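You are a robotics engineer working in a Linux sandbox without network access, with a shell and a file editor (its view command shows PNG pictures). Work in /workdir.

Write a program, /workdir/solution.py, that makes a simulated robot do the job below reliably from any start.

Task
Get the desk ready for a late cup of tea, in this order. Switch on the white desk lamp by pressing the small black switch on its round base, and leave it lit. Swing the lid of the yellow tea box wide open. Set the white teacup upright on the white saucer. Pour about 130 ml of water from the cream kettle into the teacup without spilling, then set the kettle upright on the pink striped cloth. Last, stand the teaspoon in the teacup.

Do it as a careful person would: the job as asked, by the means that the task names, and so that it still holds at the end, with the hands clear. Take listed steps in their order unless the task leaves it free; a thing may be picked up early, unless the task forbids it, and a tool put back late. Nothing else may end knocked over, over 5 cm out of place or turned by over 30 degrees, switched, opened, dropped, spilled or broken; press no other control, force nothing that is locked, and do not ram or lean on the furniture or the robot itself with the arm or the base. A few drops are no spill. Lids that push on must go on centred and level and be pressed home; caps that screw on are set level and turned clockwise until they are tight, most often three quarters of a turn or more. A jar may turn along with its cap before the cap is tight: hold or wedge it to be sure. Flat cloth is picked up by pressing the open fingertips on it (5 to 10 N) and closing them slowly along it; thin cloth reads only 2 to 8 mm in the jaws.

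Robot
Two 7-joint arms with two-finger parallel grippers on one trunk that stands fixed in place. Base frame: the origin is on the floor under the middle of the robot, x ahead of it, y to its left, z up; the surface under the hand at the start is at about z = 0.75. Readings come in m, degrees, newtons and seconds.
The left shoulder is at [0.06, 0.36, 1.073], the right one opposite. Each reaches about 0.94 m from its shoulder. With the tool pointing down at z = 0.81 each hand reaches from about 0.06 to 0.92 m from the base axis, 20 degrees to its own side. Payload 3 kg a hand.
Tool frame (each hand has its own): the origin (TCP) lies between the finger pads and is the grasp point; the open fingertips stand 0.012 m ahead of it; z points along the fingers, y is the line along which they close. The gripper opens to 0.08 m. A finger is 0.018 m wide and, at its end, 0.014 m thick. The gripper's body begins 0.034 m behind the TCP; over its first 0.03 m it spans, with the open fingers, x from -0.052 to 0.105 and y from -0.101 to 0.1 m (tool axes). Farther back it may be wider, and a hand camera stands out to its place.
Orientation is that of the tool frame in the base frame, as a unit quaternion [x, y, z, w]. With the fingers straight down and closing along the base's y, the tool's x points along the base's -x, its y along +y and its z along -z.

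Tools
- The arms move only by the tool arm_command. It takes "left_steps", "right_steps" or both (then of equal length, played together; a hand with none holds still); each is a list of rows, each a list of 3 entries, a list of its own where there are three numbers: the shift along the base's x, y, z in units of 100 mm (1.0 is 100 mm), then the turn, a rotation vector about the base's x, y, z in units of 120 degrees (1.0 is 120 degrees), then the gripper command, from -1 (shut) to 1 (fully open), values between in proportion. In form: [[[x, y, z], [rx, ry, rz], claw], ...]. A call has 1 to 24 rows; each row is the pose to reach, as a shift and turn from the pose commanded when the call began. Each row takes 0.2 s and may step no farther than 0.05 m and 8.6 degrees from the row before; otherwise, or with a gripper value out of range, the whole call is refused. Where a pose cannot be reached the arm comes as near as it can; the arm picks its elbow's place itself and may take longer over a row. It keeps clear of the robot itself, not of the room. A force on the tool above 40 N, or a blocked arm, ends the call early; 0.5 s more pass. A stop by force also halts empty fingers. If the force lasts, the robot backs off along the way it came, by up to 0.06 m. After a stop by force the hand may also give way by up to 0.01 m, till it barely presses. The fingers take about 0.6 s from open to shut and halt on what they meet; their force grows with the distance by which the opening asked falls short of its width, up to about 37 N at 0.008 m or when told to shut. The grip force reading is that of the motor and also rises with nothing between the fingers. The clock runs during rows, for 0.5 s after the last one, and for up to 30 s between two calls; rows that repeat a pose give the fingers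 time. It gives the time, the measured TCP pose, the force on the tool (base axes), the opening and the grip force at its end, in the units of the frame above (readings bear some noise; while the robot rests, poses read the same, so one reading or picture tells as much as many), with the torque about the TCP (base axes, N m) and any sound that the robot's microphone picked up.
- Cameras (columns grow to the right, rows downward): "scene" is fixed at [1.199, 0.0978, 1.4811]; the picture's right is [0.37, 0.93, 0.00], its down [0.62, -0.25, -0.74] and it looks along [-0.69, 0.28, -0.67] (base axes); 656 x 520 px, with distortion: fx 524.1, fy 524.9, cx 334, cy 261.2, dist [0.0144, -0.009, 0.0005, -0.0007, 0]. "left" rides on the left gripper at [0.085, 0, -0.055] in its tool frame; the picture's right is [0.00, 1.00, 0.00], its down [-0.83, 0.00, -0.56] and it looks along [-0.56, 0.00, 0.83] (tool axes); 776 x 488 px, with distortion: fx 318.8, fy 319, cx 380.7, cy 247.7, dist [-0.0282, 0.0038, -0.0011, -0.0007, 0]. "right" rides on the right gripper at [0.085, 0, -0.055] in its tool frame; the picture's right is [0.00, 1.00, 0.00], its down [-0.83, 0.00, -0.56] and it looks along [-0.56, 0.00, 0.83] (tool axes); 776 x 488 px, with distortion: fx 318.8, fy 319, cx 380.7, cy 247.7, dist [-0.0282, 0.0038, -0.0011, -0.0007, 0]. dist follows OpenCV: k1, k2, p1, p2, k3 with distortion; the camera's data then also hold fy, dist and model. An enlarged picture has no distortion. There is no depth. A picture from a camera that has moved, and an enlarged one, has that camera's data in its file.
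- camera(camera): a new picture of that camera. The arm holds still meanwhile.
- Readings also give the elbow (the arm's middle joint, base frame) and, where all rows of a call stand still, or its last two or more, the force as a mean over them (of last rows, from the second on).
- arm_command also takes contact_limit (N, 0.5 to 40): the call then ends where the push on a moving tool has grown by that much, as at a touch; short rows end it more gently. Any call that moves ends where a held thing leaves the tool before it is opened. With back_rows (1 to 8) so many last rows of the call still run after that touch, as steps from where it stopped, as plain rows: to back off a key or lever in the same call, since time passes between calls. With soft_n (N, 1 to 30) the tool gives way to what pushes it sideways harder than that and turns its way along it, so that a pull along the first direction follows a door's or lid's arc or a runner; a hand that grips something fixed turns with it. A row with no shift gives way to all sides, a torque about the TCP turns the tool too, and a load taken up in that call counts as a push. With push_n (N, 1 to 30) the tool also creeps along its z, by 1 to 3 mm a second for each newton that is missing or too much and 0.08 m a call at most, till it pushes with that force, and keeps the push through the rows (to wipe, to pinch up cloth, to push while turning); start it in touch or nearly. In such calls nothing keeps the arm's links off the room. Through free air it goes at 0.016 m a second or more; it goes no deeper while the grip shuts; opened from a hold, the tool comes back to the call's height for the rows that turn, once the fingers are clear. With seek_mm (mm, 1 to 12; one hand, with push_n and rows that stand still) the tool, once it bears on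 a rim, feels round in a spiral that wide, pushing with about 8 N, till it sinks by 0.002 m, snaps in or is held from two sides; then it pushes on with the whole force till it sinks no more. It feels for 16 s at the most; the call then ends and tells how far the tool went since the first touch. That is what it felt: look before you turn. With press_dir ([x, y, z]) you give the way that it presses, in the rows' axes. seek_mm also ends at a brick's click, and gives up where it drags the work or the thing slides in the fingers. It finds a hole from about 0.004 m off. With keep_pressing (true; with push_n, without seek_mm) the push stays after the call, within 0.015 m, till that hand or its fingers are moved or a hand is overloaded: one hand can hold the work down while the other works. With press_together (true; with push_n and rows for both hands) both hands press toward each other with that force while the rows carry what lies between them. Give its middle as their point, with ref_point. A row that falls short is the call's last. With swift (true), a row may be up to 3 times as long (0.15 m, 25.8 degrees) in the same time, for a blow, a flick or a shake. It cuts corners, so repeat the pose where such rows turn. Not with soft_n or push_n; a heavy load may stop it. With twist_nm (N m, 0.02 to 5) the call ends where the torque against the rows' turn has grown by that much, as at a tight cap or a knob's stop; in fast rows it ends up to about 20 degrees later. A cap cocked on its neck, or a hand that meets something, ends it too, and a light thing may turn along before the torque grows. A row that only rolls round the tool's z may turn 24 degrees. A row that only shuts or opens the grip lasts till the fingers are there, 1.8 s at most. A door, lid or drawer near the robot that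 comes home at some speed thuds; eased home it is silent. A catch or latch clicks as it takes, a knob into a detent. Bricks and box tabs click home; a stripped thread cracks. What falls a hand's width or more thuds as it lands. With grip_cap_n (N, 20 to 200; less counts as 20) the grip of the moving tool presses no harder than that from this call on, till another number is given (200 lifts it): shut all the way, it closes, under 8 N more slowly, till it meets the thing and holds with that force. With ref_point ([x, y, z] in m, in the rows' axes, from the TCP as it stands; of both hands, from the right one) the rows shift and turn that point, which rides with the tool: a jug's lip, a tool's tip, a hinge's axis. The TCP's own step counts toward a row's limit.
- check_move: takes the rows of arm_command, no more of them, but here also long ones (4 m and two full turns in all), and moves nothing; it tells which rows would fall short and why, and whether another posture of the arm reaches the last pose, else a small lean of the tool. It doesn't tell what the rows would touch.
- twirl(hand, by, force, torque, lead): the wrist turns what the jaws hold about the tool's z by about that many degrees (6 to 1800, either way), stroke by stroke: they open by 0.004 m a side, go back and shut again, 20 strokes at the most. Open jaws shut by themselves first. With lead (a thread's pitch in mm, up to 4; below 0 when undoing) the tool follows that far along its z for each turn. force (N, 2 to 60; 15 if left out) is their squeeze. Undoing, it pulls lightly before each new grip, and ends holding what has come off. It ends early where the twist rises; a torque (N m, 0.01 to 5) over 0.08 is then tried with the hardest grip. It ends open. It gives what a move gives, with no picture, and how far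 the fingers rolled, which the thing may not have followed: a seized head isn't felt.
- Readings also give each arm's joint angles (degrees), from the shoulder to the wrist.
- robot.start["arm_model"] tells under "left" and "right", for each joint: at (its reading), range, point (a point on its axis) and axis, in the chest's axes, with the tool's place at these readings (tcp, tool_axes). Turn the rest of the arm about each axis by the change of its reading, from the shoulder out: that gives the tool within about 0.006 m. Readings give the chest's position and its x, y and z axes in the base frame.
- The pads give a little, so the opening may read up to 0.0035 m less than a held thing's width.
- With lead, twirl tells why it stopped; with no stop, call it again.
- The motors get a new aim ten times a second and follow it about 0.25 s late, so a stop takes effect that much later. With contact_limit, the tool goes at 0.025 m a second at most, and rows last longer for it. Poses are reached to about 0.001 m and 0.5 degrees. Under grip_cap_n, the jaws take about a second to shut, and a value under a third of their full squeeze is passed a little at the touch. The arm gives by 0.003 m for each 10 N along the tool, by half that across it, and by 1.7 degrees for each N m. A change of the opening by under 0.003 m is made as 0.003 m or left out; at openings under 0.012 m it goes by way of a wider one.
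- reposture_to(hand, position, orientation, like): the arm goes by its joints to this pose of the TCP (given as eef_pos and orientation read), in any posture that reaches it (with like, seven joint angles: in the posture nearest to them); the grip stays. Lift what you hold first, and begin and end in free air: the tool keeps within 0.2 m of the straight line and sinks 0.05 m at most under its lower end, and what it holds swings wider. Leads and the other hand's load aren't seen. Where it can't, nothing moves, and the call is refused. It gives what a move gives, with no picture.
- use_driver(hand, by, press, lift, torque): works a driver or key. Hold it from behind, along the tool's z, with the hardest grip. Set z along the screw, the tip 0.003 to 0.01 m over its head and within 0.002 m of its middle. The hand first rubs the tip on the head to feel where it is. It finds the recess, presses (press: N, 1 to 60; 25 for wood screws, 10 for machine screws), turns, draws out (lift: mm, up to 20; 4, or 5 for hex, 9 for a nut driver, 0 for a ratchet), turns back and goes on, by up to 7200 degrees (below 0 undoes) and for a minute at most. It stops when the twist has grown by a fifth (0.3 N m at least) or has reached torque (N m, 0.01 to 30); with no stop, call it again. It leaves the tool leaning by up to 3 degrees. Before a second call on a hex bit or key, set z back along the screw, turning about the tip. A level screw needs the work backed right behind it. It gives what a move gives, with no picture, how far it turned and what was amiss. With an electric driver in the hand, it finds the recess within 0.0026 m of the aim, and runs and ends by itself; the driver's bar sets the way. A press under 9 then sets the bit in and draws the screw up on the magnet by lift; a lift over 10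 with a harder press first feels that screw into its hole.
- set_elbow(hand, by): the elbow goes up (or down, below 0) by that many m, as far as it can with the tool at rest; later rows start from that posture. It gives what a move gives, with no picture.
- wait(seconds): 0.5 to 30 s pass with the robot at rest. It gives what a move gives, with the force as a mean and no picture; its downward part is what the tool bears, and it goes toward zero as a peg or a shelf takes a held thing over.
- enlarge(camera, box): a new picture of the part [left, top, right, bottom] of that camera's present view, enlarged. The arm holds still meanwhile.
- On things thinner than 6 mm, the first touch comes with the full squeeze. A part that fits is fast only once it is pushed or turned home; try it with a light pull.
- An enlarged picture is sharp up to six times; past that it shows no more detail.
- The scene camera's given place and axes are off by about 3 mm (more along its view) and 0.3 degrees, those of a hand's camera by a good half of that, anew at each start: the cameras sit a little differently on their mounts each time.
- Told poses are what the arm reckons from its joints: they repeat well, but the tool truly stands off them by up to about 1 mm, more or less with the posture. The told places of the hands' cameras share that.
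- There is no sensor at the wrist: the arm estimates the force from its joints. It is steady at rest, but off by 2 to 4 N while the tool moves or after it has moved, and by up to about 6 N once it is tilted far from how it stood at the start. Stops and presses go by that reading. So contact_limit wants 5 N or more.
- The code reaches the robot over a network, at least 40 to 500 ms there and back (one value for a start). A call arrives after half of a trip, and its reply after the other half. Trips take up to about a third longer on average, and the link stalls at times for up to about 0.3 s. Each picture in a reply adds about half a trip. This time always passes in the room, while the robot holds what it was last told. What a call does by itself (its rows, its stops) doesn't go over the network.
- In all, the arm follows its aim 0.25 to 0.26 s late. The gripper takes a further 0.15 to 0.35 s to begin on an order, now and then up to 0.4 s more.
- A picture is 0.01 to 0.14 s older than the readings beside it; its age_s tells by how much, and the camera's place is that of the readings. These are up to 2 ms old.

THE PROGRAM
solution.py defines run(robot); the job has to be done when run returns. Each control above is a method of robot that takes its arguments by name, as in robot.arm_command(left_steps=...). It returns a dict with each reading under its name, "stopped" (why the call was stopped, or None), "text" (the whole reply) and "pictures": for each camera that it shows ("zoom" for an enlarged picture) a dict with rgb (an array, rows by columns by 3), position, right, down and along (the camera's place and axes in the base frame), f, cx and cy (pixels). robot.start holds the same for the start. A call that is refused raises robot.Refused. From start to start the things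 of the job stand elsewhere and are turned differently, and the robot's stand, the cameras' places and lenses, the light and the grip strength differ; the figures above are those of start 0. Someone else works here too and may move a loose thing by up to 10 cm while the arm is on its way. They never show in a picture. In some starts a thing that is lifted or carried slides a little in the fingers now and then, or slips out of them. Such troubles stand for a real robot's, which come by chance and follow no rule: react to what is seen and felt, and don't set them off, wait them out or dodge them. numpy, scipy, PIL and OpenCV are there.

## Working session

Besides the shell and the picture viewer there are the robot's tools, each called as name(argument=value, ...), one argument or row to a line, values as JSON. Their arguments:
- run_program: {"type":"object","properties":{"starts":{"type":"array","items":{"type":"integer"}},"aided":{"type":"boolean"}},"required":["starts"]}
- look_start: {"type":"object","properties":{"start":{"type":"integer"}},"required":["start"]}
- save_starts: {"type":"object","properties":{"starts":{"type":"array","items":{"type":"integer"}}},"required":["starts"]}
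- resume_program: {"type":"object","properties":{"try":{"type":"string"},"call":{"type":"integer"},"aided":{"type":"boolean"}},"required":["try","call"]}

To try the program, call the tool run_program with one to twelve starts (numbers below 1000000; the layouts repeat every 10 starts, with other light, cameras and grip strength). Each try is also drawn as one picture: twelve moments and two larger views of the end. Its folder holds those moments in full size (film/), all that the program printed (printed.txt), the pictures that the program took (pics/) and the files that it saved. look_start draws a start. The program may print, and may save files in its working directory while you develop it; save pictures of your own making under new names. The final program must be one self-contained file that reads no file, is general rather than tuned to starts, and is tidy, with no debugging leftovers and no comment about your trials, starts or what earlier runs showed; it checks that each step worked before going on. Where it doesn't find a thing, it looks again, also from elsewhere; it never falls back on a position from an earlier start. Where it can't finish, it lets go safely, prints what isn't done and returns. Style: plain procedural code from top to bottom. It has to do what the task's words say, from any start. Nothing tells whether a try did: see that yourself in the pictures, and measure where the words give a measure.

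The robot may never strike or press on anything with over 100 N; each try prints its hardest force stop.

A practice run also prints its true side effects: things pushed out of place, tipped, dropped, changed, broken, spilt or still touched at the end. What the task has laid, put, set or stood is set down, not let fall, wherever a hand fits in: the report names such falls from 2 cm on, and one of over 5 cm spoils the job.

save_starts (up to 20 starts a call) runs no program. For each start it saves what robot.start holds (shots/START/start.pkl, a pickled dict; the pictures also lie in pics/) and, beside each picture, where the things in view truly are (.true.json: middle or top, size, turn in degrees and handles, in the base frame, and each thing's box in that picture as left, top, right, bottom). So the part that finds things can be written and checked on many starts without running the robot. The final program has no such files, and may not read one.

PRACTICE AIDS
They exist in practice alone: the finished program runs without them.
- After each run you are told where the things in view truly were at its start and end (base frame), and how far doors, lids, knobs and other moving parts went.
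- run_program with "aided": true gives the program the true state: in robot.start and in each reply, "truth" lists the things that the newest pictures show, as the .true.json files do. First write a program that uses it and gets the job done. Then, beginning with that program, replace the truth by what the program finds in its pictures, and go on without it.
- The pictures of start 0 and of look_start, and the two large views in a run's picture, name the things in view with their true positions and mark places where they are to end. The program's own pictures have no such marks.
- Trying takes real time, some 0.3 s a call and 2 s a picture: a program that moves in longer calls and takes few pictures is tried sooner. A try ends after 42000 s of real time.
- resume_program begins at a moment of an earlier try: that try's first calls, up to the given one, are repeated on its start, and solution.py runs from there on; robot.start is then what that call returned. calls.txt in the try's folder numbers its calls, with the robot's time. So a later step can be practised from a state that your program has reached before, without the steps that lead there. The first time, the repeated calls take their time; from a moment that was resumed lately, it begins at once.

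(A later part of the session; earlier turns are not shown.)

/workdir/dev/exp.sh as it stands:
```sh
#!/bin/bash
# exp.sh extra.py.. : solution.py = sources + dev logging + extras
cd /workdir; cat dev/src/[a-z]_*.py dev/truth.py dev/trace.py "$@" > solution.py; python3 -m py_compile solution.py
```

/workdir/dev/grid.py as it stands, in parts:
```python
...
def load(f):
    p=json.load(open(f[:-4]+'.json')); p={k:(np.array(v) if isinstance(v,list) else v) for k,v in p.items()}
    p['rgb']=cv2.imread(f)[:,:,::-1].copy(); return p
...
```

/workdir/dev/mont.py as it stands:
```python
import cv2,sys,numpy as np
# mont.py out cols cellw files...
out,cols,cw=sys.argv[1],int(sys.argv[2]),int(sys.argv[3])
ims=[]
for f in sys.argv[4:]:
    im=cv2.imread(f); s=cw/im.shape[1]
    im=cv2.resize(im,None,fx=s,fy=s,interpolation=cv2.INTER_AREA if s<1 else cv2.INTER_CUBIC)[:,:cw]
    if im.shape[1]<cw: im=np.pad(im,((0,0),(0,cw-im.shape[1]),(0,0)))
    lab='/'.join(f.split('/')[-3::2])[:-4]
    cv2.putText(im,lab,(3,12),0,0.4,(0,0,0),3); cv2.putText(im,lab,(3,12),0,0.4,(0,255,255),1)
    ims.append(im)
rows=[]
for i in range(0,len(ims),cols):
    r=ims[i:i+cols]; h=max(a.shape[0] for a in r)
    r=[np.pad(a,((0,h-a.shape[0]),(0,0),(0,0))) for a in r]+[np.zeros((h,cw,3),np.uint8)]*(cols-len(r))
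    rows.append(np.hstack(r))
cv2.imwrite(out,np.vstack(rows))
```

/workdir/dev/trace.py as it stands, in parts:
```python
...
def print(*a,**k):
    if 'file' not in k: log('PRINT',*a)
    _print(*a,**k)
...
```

```bash
cd /workdir && cat dev/src/o_kettle.py dev/src/p_pour.py dev/src/q_spoon.py dev/src/z_main.py
```

```text
# ---------------------------------------------------------------- the kettle

# The fingers hold the full kettle only near its balance, so it is rocked on to its toe and
# carried tipped forward, well short of where it pours.
CARRY_TILT = np.radians(50)
CARRY_HEIGHT = 0.055
# The spout is held this high over the cup's foot and this far short of its middle.
SPOUT_HEIGHT = 0.071
SPOUT_BACK = 0.02


def kettle_grips():
    """Grips on the upright of the handle, well below its bend, from either side, closing in the handle's plane."""
    bar, grips = unit([-0.055, 0, 1]), []
    for side in (1, -1):
        for pitch, skew in np.radians([(0, 20), (0, 30), (15, 23), (30, 26)]):
            level = side * np.array([0, 1.0, 0]) * np.cos(skew) - np.cross([0, 1, 0], bar) * np.sin(skew)
            fingers = level * np.cos(pitch) - bar * np.sin(pitch)
            for camera_up in (1, -1) if pitch == 0 else (1,):
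                axes = tool_axes(fingers, camera_up * np.cross(level, bar))
                grips.append(dict(grip=(np.array([0.125, 0, 0.13]) - 0.002 * fingers, axes),
                                  cost=0.3 * pitch + (skew - 0.35) + 0.15 * (camera_up < 0)))
    return grips


def carry_stops(kettle, goal, turn, rise):
    """The kettle's poses from where it hangs until its toe is at goal, turned, and arching by rise."""
    toe, yaw = placed(TOE, kettle), yaw_of(kettle)
    return [tipped(TOE, toe + part * (goal - toe) + rise * min(1, 3 * part, 3 - 3 * part) * UP, yaw + part * turn, CARRY_TILT)
            for part in np.linspace(0, 1, 7)[1:]]


def pouring(yaw, tilt, clearance):
    """The kettle's pose with its spout over the cup, as low as the cup and the toe's clearance allow."""
    cup = state["things"]["cup"][0]
    over_toe = (spin([0, 1, 0], -tilt) @ (SPOUT - TOE))[2] + 0.008
    height = max(DESK + clearance + over_toe, cup[2] + SPOUT_HEIGHT)
    return tipped(SPOUT, np.r_[cup[:2], height] + SPOUT_BACK * heading(yaw), yaw, tilt)


def plan_kettle():
    return plan_lift(plan_grasp("kettle", kettle_grips(), ((0.1, 0.04), (0.06, 0), (0.03, 0))))


def plan_lift(plans):
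    def options(plan, kettle):
        toe, yaw, found = placed(TOE, kettle), yaw_of(kettle), []
        for turn in np.radians([0, -25, 25, -50, 50]):
            stops = [tipped(TOE, toe, yaw + turn * np.clip(1.5 * part - 0.3, 0, 1), CARRY_TILT * part)
                     for part in np.linspace(0, 1, 7)[1:]]
            found.append(dict(stops=stops + [raised(stops[-1], CARRY_HEIGHT)], cost=0.4 * abs(turn)))
        return found

    return (plan_rest if state["poured"] else plan_pour)(plan_carry(plans, "kettle", "lift", options, count=20))


def plan_pour(plans):
    def over(plan, kettle):
        found = []
        for turn in np.radians(np.arange(-200, 201, 20)):
            yaw = yaw_of(kettle) + turn
            goal = placed(TOE, pouring(yaw, CARRY_TILT, CARRY_HEIGHT))
            found += [dict(stops=carry_stops(kettle, goal, turn, rise), cost=0.05 * abs(turn) + 2 * rise) for rise in (0, 0.07)]
        return found

    def forward(plan, kettle):
        yaw = yaw_of(kettle)
        clearance = 0.014 if desk_is_bare(placed(ring(0.05, 0, 8, (0.17, 0)), standing(state["things"]["cup"][0], yaw))) else 0.044
        stops = [pouring(yaw, tilt, clearance) for tilt in np.linspace(CARRY_TILT, np.radians(75), 4)]
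        return [dict(stops=stops, clearance=clearance, cost=5 * clearance)]

    def back(plan, kettle):
        stops = [pouring(yaw_of(kettle), np.radians(84), plan["clearance"]), *plan["tip stops"][::-1], plan["over stops"][-1]]
        return [dict(stops=stops, cost=0.6 * screened(state["scene eye"], plan["hand"], plan["joints"][None], [kettle]))]

    plans = plan_carry(plans, "kettle", "over", over, count=100)
    plans = plan_carry(plans, "kettle", "tip", forward, count=60, touching=("cup",))
    return plan_rest(plan_carry(plans, "kettle", "back", back, count=20, touching=("cup",)))


def plan_rest(plans):
    cloth = state["things"]["cloth"][0] + 0.005 * UP

    def over(plan, kettle):
        found = []
        for turn in np.radians(np.arange(-160, 161, 20)):
            goal = placed(TOE, standing(cloth, yaw_of(kettle) + turn, CARRY_HEIGHT))
            handle = cloth + 0.11 * heading(yaw_of(kettle) + turn)
            crowding = sum(max(0, 0.25 - np.linalg.norm(handle - state["things"][name][0])) for name in ("spoon", "cup")
                           if name in state["things"])
            found += [dict(stops=carry_stops(kettle, goal, turn, rise), cost=0.05 * abs(turn) + 2 * (rise + crowding))
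                      for rise in (0, 0.07)]
        return found

    def landing(plan, kettle):
        toe = np.r_[placed(TOE, kettle)[:2], cloth[2]]
        return [dict(stops=[tipped(TOE, toe, yaw_of(kettle), tilt) for tilt in np.linspace(CARRY_TILT, 0, 6)])]

    plans = plan_carry(plan_carry(plans, "kettle", "rest", over, count=100), "kettle", "land", landing)
    return plan_release(plans, "kettle")


def plan_kettle_turn(least):
    """Plans that turn the kettle where it stands, by the top of its handle."""
    kettle, grips = state["things"]["kettle"], []
    for lean, roll, side in product(np.radians([0, 15, 30]), np.radians([0, -22, 22]), (1, -1)):
        axes = spin([1, 0, 0], roll) @ tool_axes([-np.sin(lean), 0, -np.cos(lean)], np.array([0, side, 0.0]))
        grips.append(dict(grip=(np.array([0.088, 0, 0.181]) - 0.002 * axes[:, 2], axes), cost=0.2 * lean + 0.4 * abs(roll)))
    goals = [standing(kettle[0], yaw_of(kettle) + turn) for turn in np.radians([35, -35, 65, -65, 95, -95, 125, -125, 160, -160])]

    def ways(pose, goal):
        turn = wrap(yaw_of(goal) - yaw_of(pose))
        return [dict(stops=[standing(goal[0], yaw_of(pose) + part * turn) for part in np.linspace(0, 1, 13)[1:]])]

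    return plan_shift("kettle", plan_grasp("kettle", grips, ((0.07, 0), (0.03, 0))), goals, ways, plan_kettle, least)


def lift_kettle():
    plan, follow_thing = grasp("kettle", plan_kettle, make_room(plan_kettle, "kettle", plan_kettle_turn, 0.45))
    state["free spots"].append(state["things"]["kettle"][0])
    carry(plan["hand"], *[follow_thing(stop) for stop in plan["lift stops"]], step=0.012, angle=0.045, rest=2)
    check_hold(plan["hand"])
    return plan["hand"]


def bring_kettle(hand, name, planner, leg):
    """Carry the kettle to the cup or the cloth. Gives the plan by which it got there."""
    for _ in range(6):
        survey(name)
        plan, place = best(planner(plan_held(hand)), f"bring the kettle to the {name}"), state["things"][name][0]
        if carry_watchfully(hand, plan[leg + " stops"], step=0.014, angle=0.06, rest=2):
            survey()
            if within(place, 0.015)(state["things"][name][0]):
                return plan
    raise Failed(f"the kettle could not be brought to the {name}")


def fill_cup(hand):
    plan = bring_kettle(hand, "cup", plan_pour, "over")
    if not stands_on("cup", "saucer", 0.02):
        raise Failed("the cup no longer stands on the saucer")
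    pour(hand, plan, *post_watcher(hand, plan))
    carry(hand, *plan["back stops"][-2:], step=0.01, angle=0.05)
    go_home(other_hand(hand))
    check_hold(hand)


def set_kettle_on_cloth(hand):
    landing = bring_kettle(hand, "cloth", plan_rest, "rest")["land stops"]
    carry(hand, raised(landing[0], 0.012), step=0.008, angle=0.03)
    lower(hand, landing[0], spare=0.012)
    toe, yaw = placed(TOE, held_pose(hand)), yaw_of(landing[0])
    carry(hand, *[tipped(TOE, toe, yaw, tilt) for tilt in np.linspace(CARRY_TILT, 0.05, 8)[1:]], step=0.012, angle=0.045)
    carry(hand, tipped(TOE, toe, yaw, 0), angle=0.015, rest=2)
    let_go(hand)
    look_closely("kettle", hand)
    go_home(hand)


def pour_and_rest():
    find("kettle", *(() if state["poured"] else ("cup", "cloth")))
    hand = lift_kettle()
    if not state["poured"]:
        fill_cup(hand)
    set_kettle_on_cloth(hand)


# ---------------------------------------------------------------- pouring

WATER = 130
# The inside of the cup: heights over its foot, and radii.
INSIDE = np.array([(4, 16), (7, 22), (10, 26.5), (20, 33.2), (30, 37), (45, 39.2), (62, 40.5)]) / 1000
HEIGHTS = np.arange(0.004, 0.06, 0.0005)


def millilitres(level):
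    heights = np.linspace(INSIDE[0, 0], level, 60)
    return 1e6 * np.pi * np.mean(np.interp(heights, *INSIDE.T) ** 2) * (level - heights[0])


def far_wall(eye, cup):
    """Points, by height and direction, on the cup's inside across from the eye, and which of them show over the rim."""
    across = np.array([heading(bearing(cup - eye) + turn) for turn in np.linspace(-1.2, 1.2, 30)])
    wall = cup + HEIGHTS[:, None, None] * UP + np.interp(HEIGHTS, *INSIDE.T)[:, None, None] * across
    rays = eye - wall
    at_rim = wall + rays * ((cup[2] + INSIDE[-1, 0] - wall[..., 2]) / rays[..., 2])[..., None]
    return wall, within(cup, 0.039)(at_rim) | (HEIGHTS > 0.05)[:, None]


def screened(eye, hand, track, kettles):
    """How much of the cup's far wall the arm in these postures and the kettle in these poses hide from the eye."""
    centres, radii = arm_balls(hand, track, load=np.zeros((0, 4)))
    balls = np.column_stack([centres.reshape(-1, 3), np.tile(radii, len(track))])
    wall = far_wall(eye, state["things"]["cup"][0])[0][45::16, ::2].reshape(-1, 3)
    return 1 - unhidden(eye, wall, balls, [(SHAPES["kettle"], pose) for pose in kettles], but=("cup", "kettle")).mean()


def frame_cup(camera):
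    """The part of the camera's picture that shows the cup, or None if the cup is not to be seen under the spout."""
    cup = state["things"]["cup"]
    box = box_round(look(camera), placed(np.vstack([ring(0.06, height, 12) for height in (0, 0.08)]), cup))
    try:
        return box if within(cup[0], 0.014)(watch_cup(camera, box, cup)[0][0]) else None
    except (Failed, state["robot"].Refused):
        return None


def post_watcher(hand, plan):
    """Find a camera that sees into the cup past the pouring kettle: the scene's, or else the free hand's.

    Gives the camera and the part of its picture that is to be watched.
    """
    free, cup = other_hand(hand), state["things"]["cup"][0]
    track = follow(hand, posture(hand)[None], [[pose_of(hand), *plan["tip"], plan["back"][0]]])[0][0, ::-3]
    centres, radii = arm_balls(hand, track)

    def hidden(eye):
        return screened(eye, hand, track[:3], [plan["tip stops"][-2], plan["back stops"][0]])

    def cost(eye):
        return 2 * hidden(eye) + np.linalg.norm(eye - cup) + abs(unit(eye - cup)[2] - 0.75)

    box = frame_cup("scene") if hidden(state["scene eye"]) < 0.25 else None
    if box:
        return "scene", box
    eyes = [cup + distance * (np.cos(rise) * heading(turn) + np.sin(rise) * UP)
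            for distance, rise, turn in product((0.3, 0.42, 0.54, 0.66), np.radians([40, 52, 63]), np.radians(range(0, 360, 20)))]
    eyes = [eye for eye in eyes if np.linalg.norm(eye - state[free]["points"][0]) < 0.85 and hidden(eye) < 0.35]
    tried = []
    for post in lookouts(free, sorted(eyes, key=cost)[:60], cup + 0.04 * UP, cost)[:30] if eyes else ():
        own_centres, own_radii = arm_balls(free, post["first"][None])
        if (len(tried) < 4 and ball_gap(own_centres, own_radii, centres, radii).min() > 0.03
                and not any(within(place, 0.1)(post["pose"][0]) for place in tried)):
            tried.append(post["pose"][0])
            if find_route(free, post["first"]):
                travel(free, post["first"])
                box = frame_cup(free)
                if box:
                    return free, box
    go_home(free)
    box = frame_cup("scene") if hidden(state["scene eye"]) < 0.6 else None
    if not box:
        raise Failed("no camera sees into the cup")
    return "scene", box


def watch_cup(camera, box, cup):
    """Where an enlarged picture shows the cup, and how much water. The wall looks bluer below the water line."""
    view = enlarged(camera, box)
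    for shift in (0.001, 0.004, 0.008, 0.012):
        sighting = settled([view], "cup", cup, shift, 0.03)
        if sighting["match"] > 0.5:
            break
    else:
        raise Failed("the cup is not to be seen under the spout")
    cup = sighting["poses"][0]
    wall, shown = far_wall(view["eye"], cup[0])
    shown &= in_sight(view, wall.reshape(-1, 3), but=("cup",)).reshape(shown.shape)
    warm = cv2.remap(view["tones"], pixels(view, wall).astype(np.float32), None, cv2.INTER_LINEAR) @ [0, 1, -1]
    shown = shown[6:] & shown[:-6]
    steps = (np.clip(warm[6:] - warm[:-6], -0.15, 0.15) * shown).sum(axis=1) / np.maximum(shown.sum(axis=1), 8)
    if steps.max() < 0.035:
        return cup, 0.0
    weights = np.maximum(steps - 0.4 * steps.max(), 0) * (np.abs(np.arange(len(steps)) - steps.argmax()) < 12)
    return cup, millilitres(np.average(HEIGHTS[3:-3], weights=weights))


def tip_kettle(hand, axes, clearance, rest=0):
    """Turn the tool to these axes, and keep the spout over the cup however the kettle now sits in the fingers."""
    kettle = joined((np.zeros(3), axes), inverse(state[hand]["grip"]))
    wanted = pouring(yaw_of(kettle), np.arctan2(kettle[1][2, 0], kettle[1][2, 2]), clearance)
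    move(hand, (placed(SPOUT, wanted) - placed(SPOUT, kettle), axes), step=0.025, angle=0.11, rest=rest)


def pour(hand, plan, camera, box):
    """Tip the kettle little by little while the camera watches the water rise, then top up if need be."""
    yaw, clearance, grip, cup = yaw_of(plan["over stops"][-1]), plan["clearance"], state[hand]["grip"], state["things"]["cup"]
    cup, amount = watch_cup(camera, box, cup)

    def tip(degrees, rest=0):
        tip_kettle(hand, pouring(yaw, np.radians(degrees), clearance)[1] @ grip[1], clearance, rest)

    tilt = 53.0
    for _ in range(3):
        if amount > WATER - 12:
            break
        times, amounts = [], []
        try:
            while True:
                tip(tilt)
                times.append(state["readings"]["clock"])
                cup, seen = watch_cup(camera, box, cup)
                amount = seen or amount
                amounts.append(amount)
                period = np.median(np.diff(times)) if len(times) > 1 else 2
                flow = max(0, np.polyfit(np.subtract(times, times[0])[-3:], amounts[-3:], 1)[0]) if len(times) > 2 else 0
                lacking = WATER - amount - flow * 0.7 * period
                if lacking < 2 + flow * period / 2:
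                    break
                if len(times) % 4 == 2 and lacking > 40:
                    check_hold(hand)
                if not amount:
                    tilt += np.interp(tilt, [58, 66], [3, 1])
                elif seen:
                    tilt += np.clip(0.13 * (np.clip(lacking / 4, 4.5, 12) - flow), 0, 1)
                if tilt > 92 or len(times) > 70:
                    raise Failed("too little water comes out of the kettle")
        finally:
            tip(max(tilt - 12, np.degrees(CARRY_TILT)), rest=6)
        cup, seen = watch_cup(camera, box, cup)
        amount = seen or amount
    if amount < WATER - 20:
        raise Failed(f"the cup holds {amount:.0f} ml only")
    state["poured"] = amount


# ---------------------------------------------------------------- the spoon

def plan_spoon_grasp(kinds):
    """Grips from above on the spoon's handle. Fingers that stand askew turn the spoon as they close.

    A kind is a side (1 has the camera over the handle, -1 over the bowl) and the fingers' lean towards the bowl.
    """
    grips, spot = [], np.array([-0.024, 0, 0])
    for skew in np.radians([0, 20, -20, 36, -36]):
        nudge = spot - spin(UP, skew) @ spot, spin(UP, skew)
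        if skew and not desk_is_bare(placed(ring(0.015, 0, 8, (0.055, 0)), joined(state["things"]["spoon"], nudge))):
            continue
        for side, lean in kinds:
            lean = np.radians(lean)
            axes = tool_axes([np.sin(lean), 0, -np.cos(lean)], np.array([0, side, 0.0]))
            place = spot + (0.001 + 0.009 * abs(np.sin(lean))) * UP - 0.012 * axes[:, 2]
            grips.append(dict(grip=(place, axes), nudge=nudge, cost=0.5 * abs(lean - 0.2) + 1.2 * abs(skew)))
    return plan_grasp("spoon", grips, ((0.07, 0), (0.02, 0)))


def spoon_in_cup(yaw, pitch, height=0.0):
    """The spoon's pose with its tip on the cup's floor and its handle raised by pitch."""
    return tipped(SPOON_TIP, state["things"]["cup"][0] + (0.009 + height) * UP + 0.006 * heading(yaw), yaw, -pitch)


def plan_spoon():
    return plan_spoon_way(plan_spoon_grasp([(1, 0), (1, 12), (1, 22), (-1, 22), (-1, 30)]))


def plan_spoon_way(plans):
    def over(plan, spoon):
        tip, yaw, found = placed(SPOON_TIP, spoon), yaw_of(spoon), []
        for turn, height in product(np.radians(range(-180, 181, 20)), (0.1, 0.17)):
            above = spoon_in_cup(yaw + turn, np.radians(58), 0.08)
            goal = placed(SPOON_TIP, above)
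            stops = [tipped(SPOON_TIP, np.r_[(tip + part * (goal - tip))[:2], DESK + height], yaw + part * turn, -part * np.radians(58))
                     for part in np.linspace(0, 1, 5)]
            found.append(dict(stops=stops + [above], cost=0.05 * abs(turn) + 2 * height))
        return found

    def into(plan, spoon):
        return [dict(stops=[spoon_in_cup(yaw_of(spoon), np.radians(pitch)) for pitch in (58, 54)])]

    plans = plan_carry(plan_carry(plans, "spoon", "over", over), "spoon", "into", into, touching=("cup", "saucer"))
    return plan_release(plans, "spoon", touching=("cup",))


def plan_spoon_shift(least):
    """Plans that lay the spoon where the kettle or the cup stood."""
    def ways(spoon, goal):
        middle = (spoon[0] + goal[0]) / 2
        aside, yaw = np.cross(UP, unit(goal[0] - spoon[0] + 1e-6)), yaw_of(spoon) + wrap(yaw_of(goal) - yaw_of(spoon)) / 2
        return [dict(stops=[raised(spoon, height), standing(middle + detour * aside, yaw, height), raised(goal, height), goal], cost=height)
                for height, detour in ((0.09, 0), (0.09, 0.12), (0.09, -0.12), (0.25, 0))]

    goals = [standing(spot, yaw_of(state["things"]["spoon"]) + turn)
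             for turn in np.radians([0, 45, -45, 90, -90, 135, -135, 179]) for spot in state["free spots"][::-1]]
    grasps = plan_spoon_grasp([(side, side * lean) for side in (1, -1) for lean in (-30, -15, 0, 12, 22)])
    return plan_shift("spoon", grasps, goals, ways, plan_spoon, least)


def stand_spoon_in_cup():
    find("spoon", "cup")
    hand = grasp("spoon", plan_spoon, make_room(plan_spoon, "spoon", plan_spoon_shift, 0.25))[0]["hand"]
    carry(hand, raised(held_pose(hand), 0.015), step=0.005)
    check_hold(hand)
    for _ in range(4):
        survey("cup")
        stops, cup = best(plan_spoon_way(plan_held(hand)), "bring the spoon to the cup")["over stops"], state["things"]["cup"][0]
        carry_watchfully(hand, stops, step=0.015, angle=0.08)
        survey()
        if within(cup, 0.015)(state["things"]["cup"][0]):
            break
    else:
        raise Failed("the cup was never where it had been seen")
    yaw = yaw_of(stops[-1])
    carry(hand, *[spoon_in_cup(yaw, np.radians(58), height) for height in (0.08, 0.012)], step=0.008)
    carry(hand, spoon_in_cup(yaw, np.radians(54)), step=0.003, angle=0.02, rest=2)
    let_go(hand)
    state["spoon stands"] = spoon_stands(hand)
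    go_home(hand)


# ---------------------------------------------------------------- the job

# Each step: what it is to bring about, how that is checked, and how it is done.
STEPS = [
    ("switch on the lamp", lambda: "darkness" in state and lamp_is_lit(), switch_on_lamp),
    ("open the tea box", lambda: state["lid angle"] > np.radians(90), open_tea_box),
    ("set the cup on the saucer", lambda: stands_on("cup", "saucer", 0.02 if state["poured"] else 0.01), set_cup_on_saucer),
    ("pour the water", lambda: state["poured"], pour_and_rest),
    ("set the kettle on the cloth", lambda: stands_on("kettle", "cloth", 0.035), pour_and_rest),
    ("stand the spoon in the cup", lambda: state["spoon stands"], stand_spoon_in_cup)]
ATTEMPTS = 4


def begin(robot):
    """Learn the arms and cameras, take the hands out of the way and find the things."""
    state.update({"robot": robot, "random": np.random.default_rng(0), "doubt": 0, "things": {}, "exact": {},
                  "misses": {name: [] for name in THINGS}, "free spots": [], "lid open": False, "lid angle": 0, "poured": 0,
                  "spoon stands": False, "scene eyes": [], "scene eye": np.array(robot.start["pictures"]["scene"]["position"])})
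    learn_arms(note(robot.start))
    for hand in HANDS:
        learn_mount(view_of(robot.start["pictures"][hand], hand))
    take_stock([view_of(picture, camera) for camera, picture in robot.start["pictures"].items()])
    clear_hands()
    state["things"].clear()
    survey()
    for name in THINGS:
        try:
            if name not in state["things"]:
                seek(name)
        except Failed as trouble:
            print(f"Trouble while looking for the {name}: {trouble}.")
            clear_hands()


def clear_hands():
    """Put down what is held and take both hands out of the way, the free one first."""
    for hand in sorted(HANDS, key=lambda hand: bool(state[hand]["holds"])):
        try:
            withdraw(hand)
        except (Failed, state["robot"].Refused) as trouble:
            print(f"The {hand} hand could not be taken clear: {trouble}.")


def run(robot):
    begin(robot)
    attempts = {words: 0 for words, _, _ in STEPS}
    while True:
        undone = [(words, work) for words, is_done, work in STEPS if not is_done()]
        if not undone or attempts[undone[0][0]] == ATTEMPTS:
            break
        words, work = undone[0]
        state.update(attempt=attempts[words], doubt=0.15 * attempts[words])
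        attempts[words] += 1
        try:
            work()
        except (Failed, robot.Refused) as trouble:
            print(f"Trouble while trying to {words}: {trouble}.")
            clear_hands()
        survey()
    if undone:
        print("Not done: " + "; ".join(words for words, _ in undone) + ".")
    else:
        print(f"The desk is ready; the cup holds about {state['poured']:.0f} ml.")
```

```bash
cd /workdir && python3 dev/mont.py view/a.png 2 700 runs/038_start58/pics/0{23,25,52,54}_zoom.png 2>&1 | tail -2; ls runs/038_start58/pics | grep zoom.png
```

```text
023_zoom.png
025_zoom.png
052_zoom.png
054_zoom.png
056_zoom.png
057_zoom.png
```

View /workdir/view/a.png

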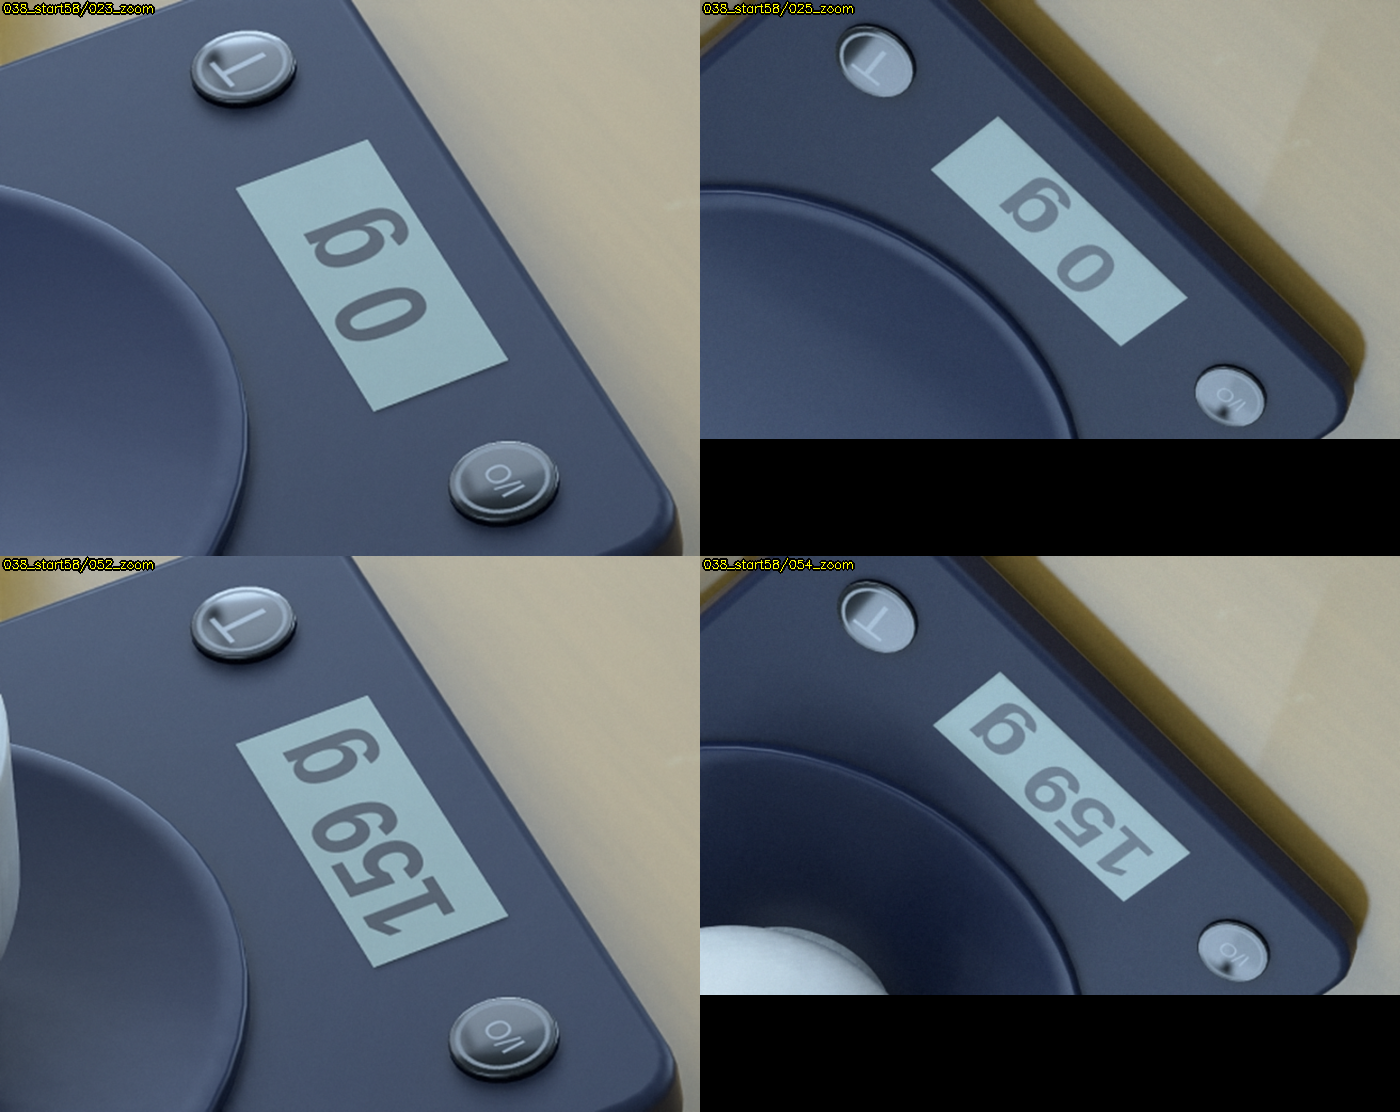

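```bash
cd /workdir
python3 - <<'E'
import json,glob
for s in (52,58,56,59):
    t=json.load(open(glob.glob(f'shots/{s}/pics/*scene*.true.json')[0]))
    t=t if isinstance(t,list) else t.get('things',t)
    print(s,[(x['name'],x.get('centre') or x.get('middle')) for x in t if x['name'] in('kettle','desk scale','teacup')])
E
cat dev/truth.py | head -40
```

```text
52 [('teacup', [0.485, -0.103, 0.781]), ('kettle', [0.391, -0.29, 0.848])]
58 [('teacup', [0.516, -0.038, 0.781]), ('kettle', [0.338, -0.106, 0.848]), ('desk scale', [0.656, -0.57, 0.759])]
56 [('teacup', [0.452, -0.094, 0.781]), ('kettle', [0.391, -0.29, 0.848]), ('desk scale', [0.656, -0.62, 0.759])]
59 [('teacup', [0.39, -0.129, 0.781]), ('kettle', [0.391, -0.29, 0.848]), ('desk scale', [0.656, -0.62, 0.759])]


# ---- dev only
import time
TR={}
_note=note
def note(reply):
    for t in reply.get('truth',[]) or []: TR[t['name']]=t
    return _note(reply)
def true_things(T=None):
    T=T or TR; out={}
    def f(n,name,off):
        if n in T:
            a=np.radians(T[n]['yaw']); out[name]=standing((np.array(T[n]['centre'])-off*heading(a))[:2],a,T[n]['foot_top_z'][0]-DESK)
    f('kettle','kettle',0.031); f('teacup','cup',0.013); f('saucer','saucer',0); f('teaspoon','spoon',0)
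    if 'dish cloth' in T:
        c=np.array(T['dish cloth']['corners']); out['cloth']=standing(c.mean(axis=0)[:2],bearing(c[1]-c[0]))
    l=T.get('tea box lid')
    if l:
        fr=-unit(np.cross(l['axis'],UP)); a=bearing(fr); out['box']=standing((np.array(l['pivot'])+0.030*fr)[:2],a)
        if 'tea box' in T:
            b=np.radians(T['tea box']['yaw']); a=b+np.round((a-b)/(np.pi/2))*np.pi/2
            out['box']=standing(np.array(T['tea box']['centre'][:2]),a)
    if 'desk lamp switch' in T and l:
        if 'lampyaw' not in state: state['lampyaw']=np.round(a/(np.pi/4))*(np.pi/4)-np.radians(55)
        ya=state['lampyaw']; sw=np.array(T['desk lamp switch']['centre'])
        out['lamp']=standing((sw-0.055*heading(ya+np.radians(58)))[:2],ya)
    return out
def begin_true(robot):
    state.update({'robot':robot,'random':np.random.default_rng(0),'things':{},'lid open':False,'free spots':[],'poured':0,'doubt':0,'attempt':0,'scene eyes':[],'exact':{},'misses':{n:[] for n in THINGS},'views':[]}); note(robot.start)
    learn_arms(robot.start); state['things'].update(true_things())
    for h in HANDS: state[h]['opening']=float(reading(h,'width'))
    state['scene eye']=np.array((robot.start['pictures'] if 'scene' in robot.start.get('pictures',{}) else robot.camera(camera='scene')['pictures'])['scene']['position'])
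```

```bash
cd /workdir && cat > /tmp/w.py <<'E'
EMPTY=False
def WEIGH(r):
    c=[t['centre'] for t in r.start['truth'] if t['name']=='teacup']
    return bool(c) and min(np.hypot(c[0][0]-x,c[0][1]-y) for x,y in ((0.516,-0.038),(0.452,-0.094)))<0.004
E
bash dev/exp.sh dev/weigh.py /tmp/w.py
```

```text
(no output)
```

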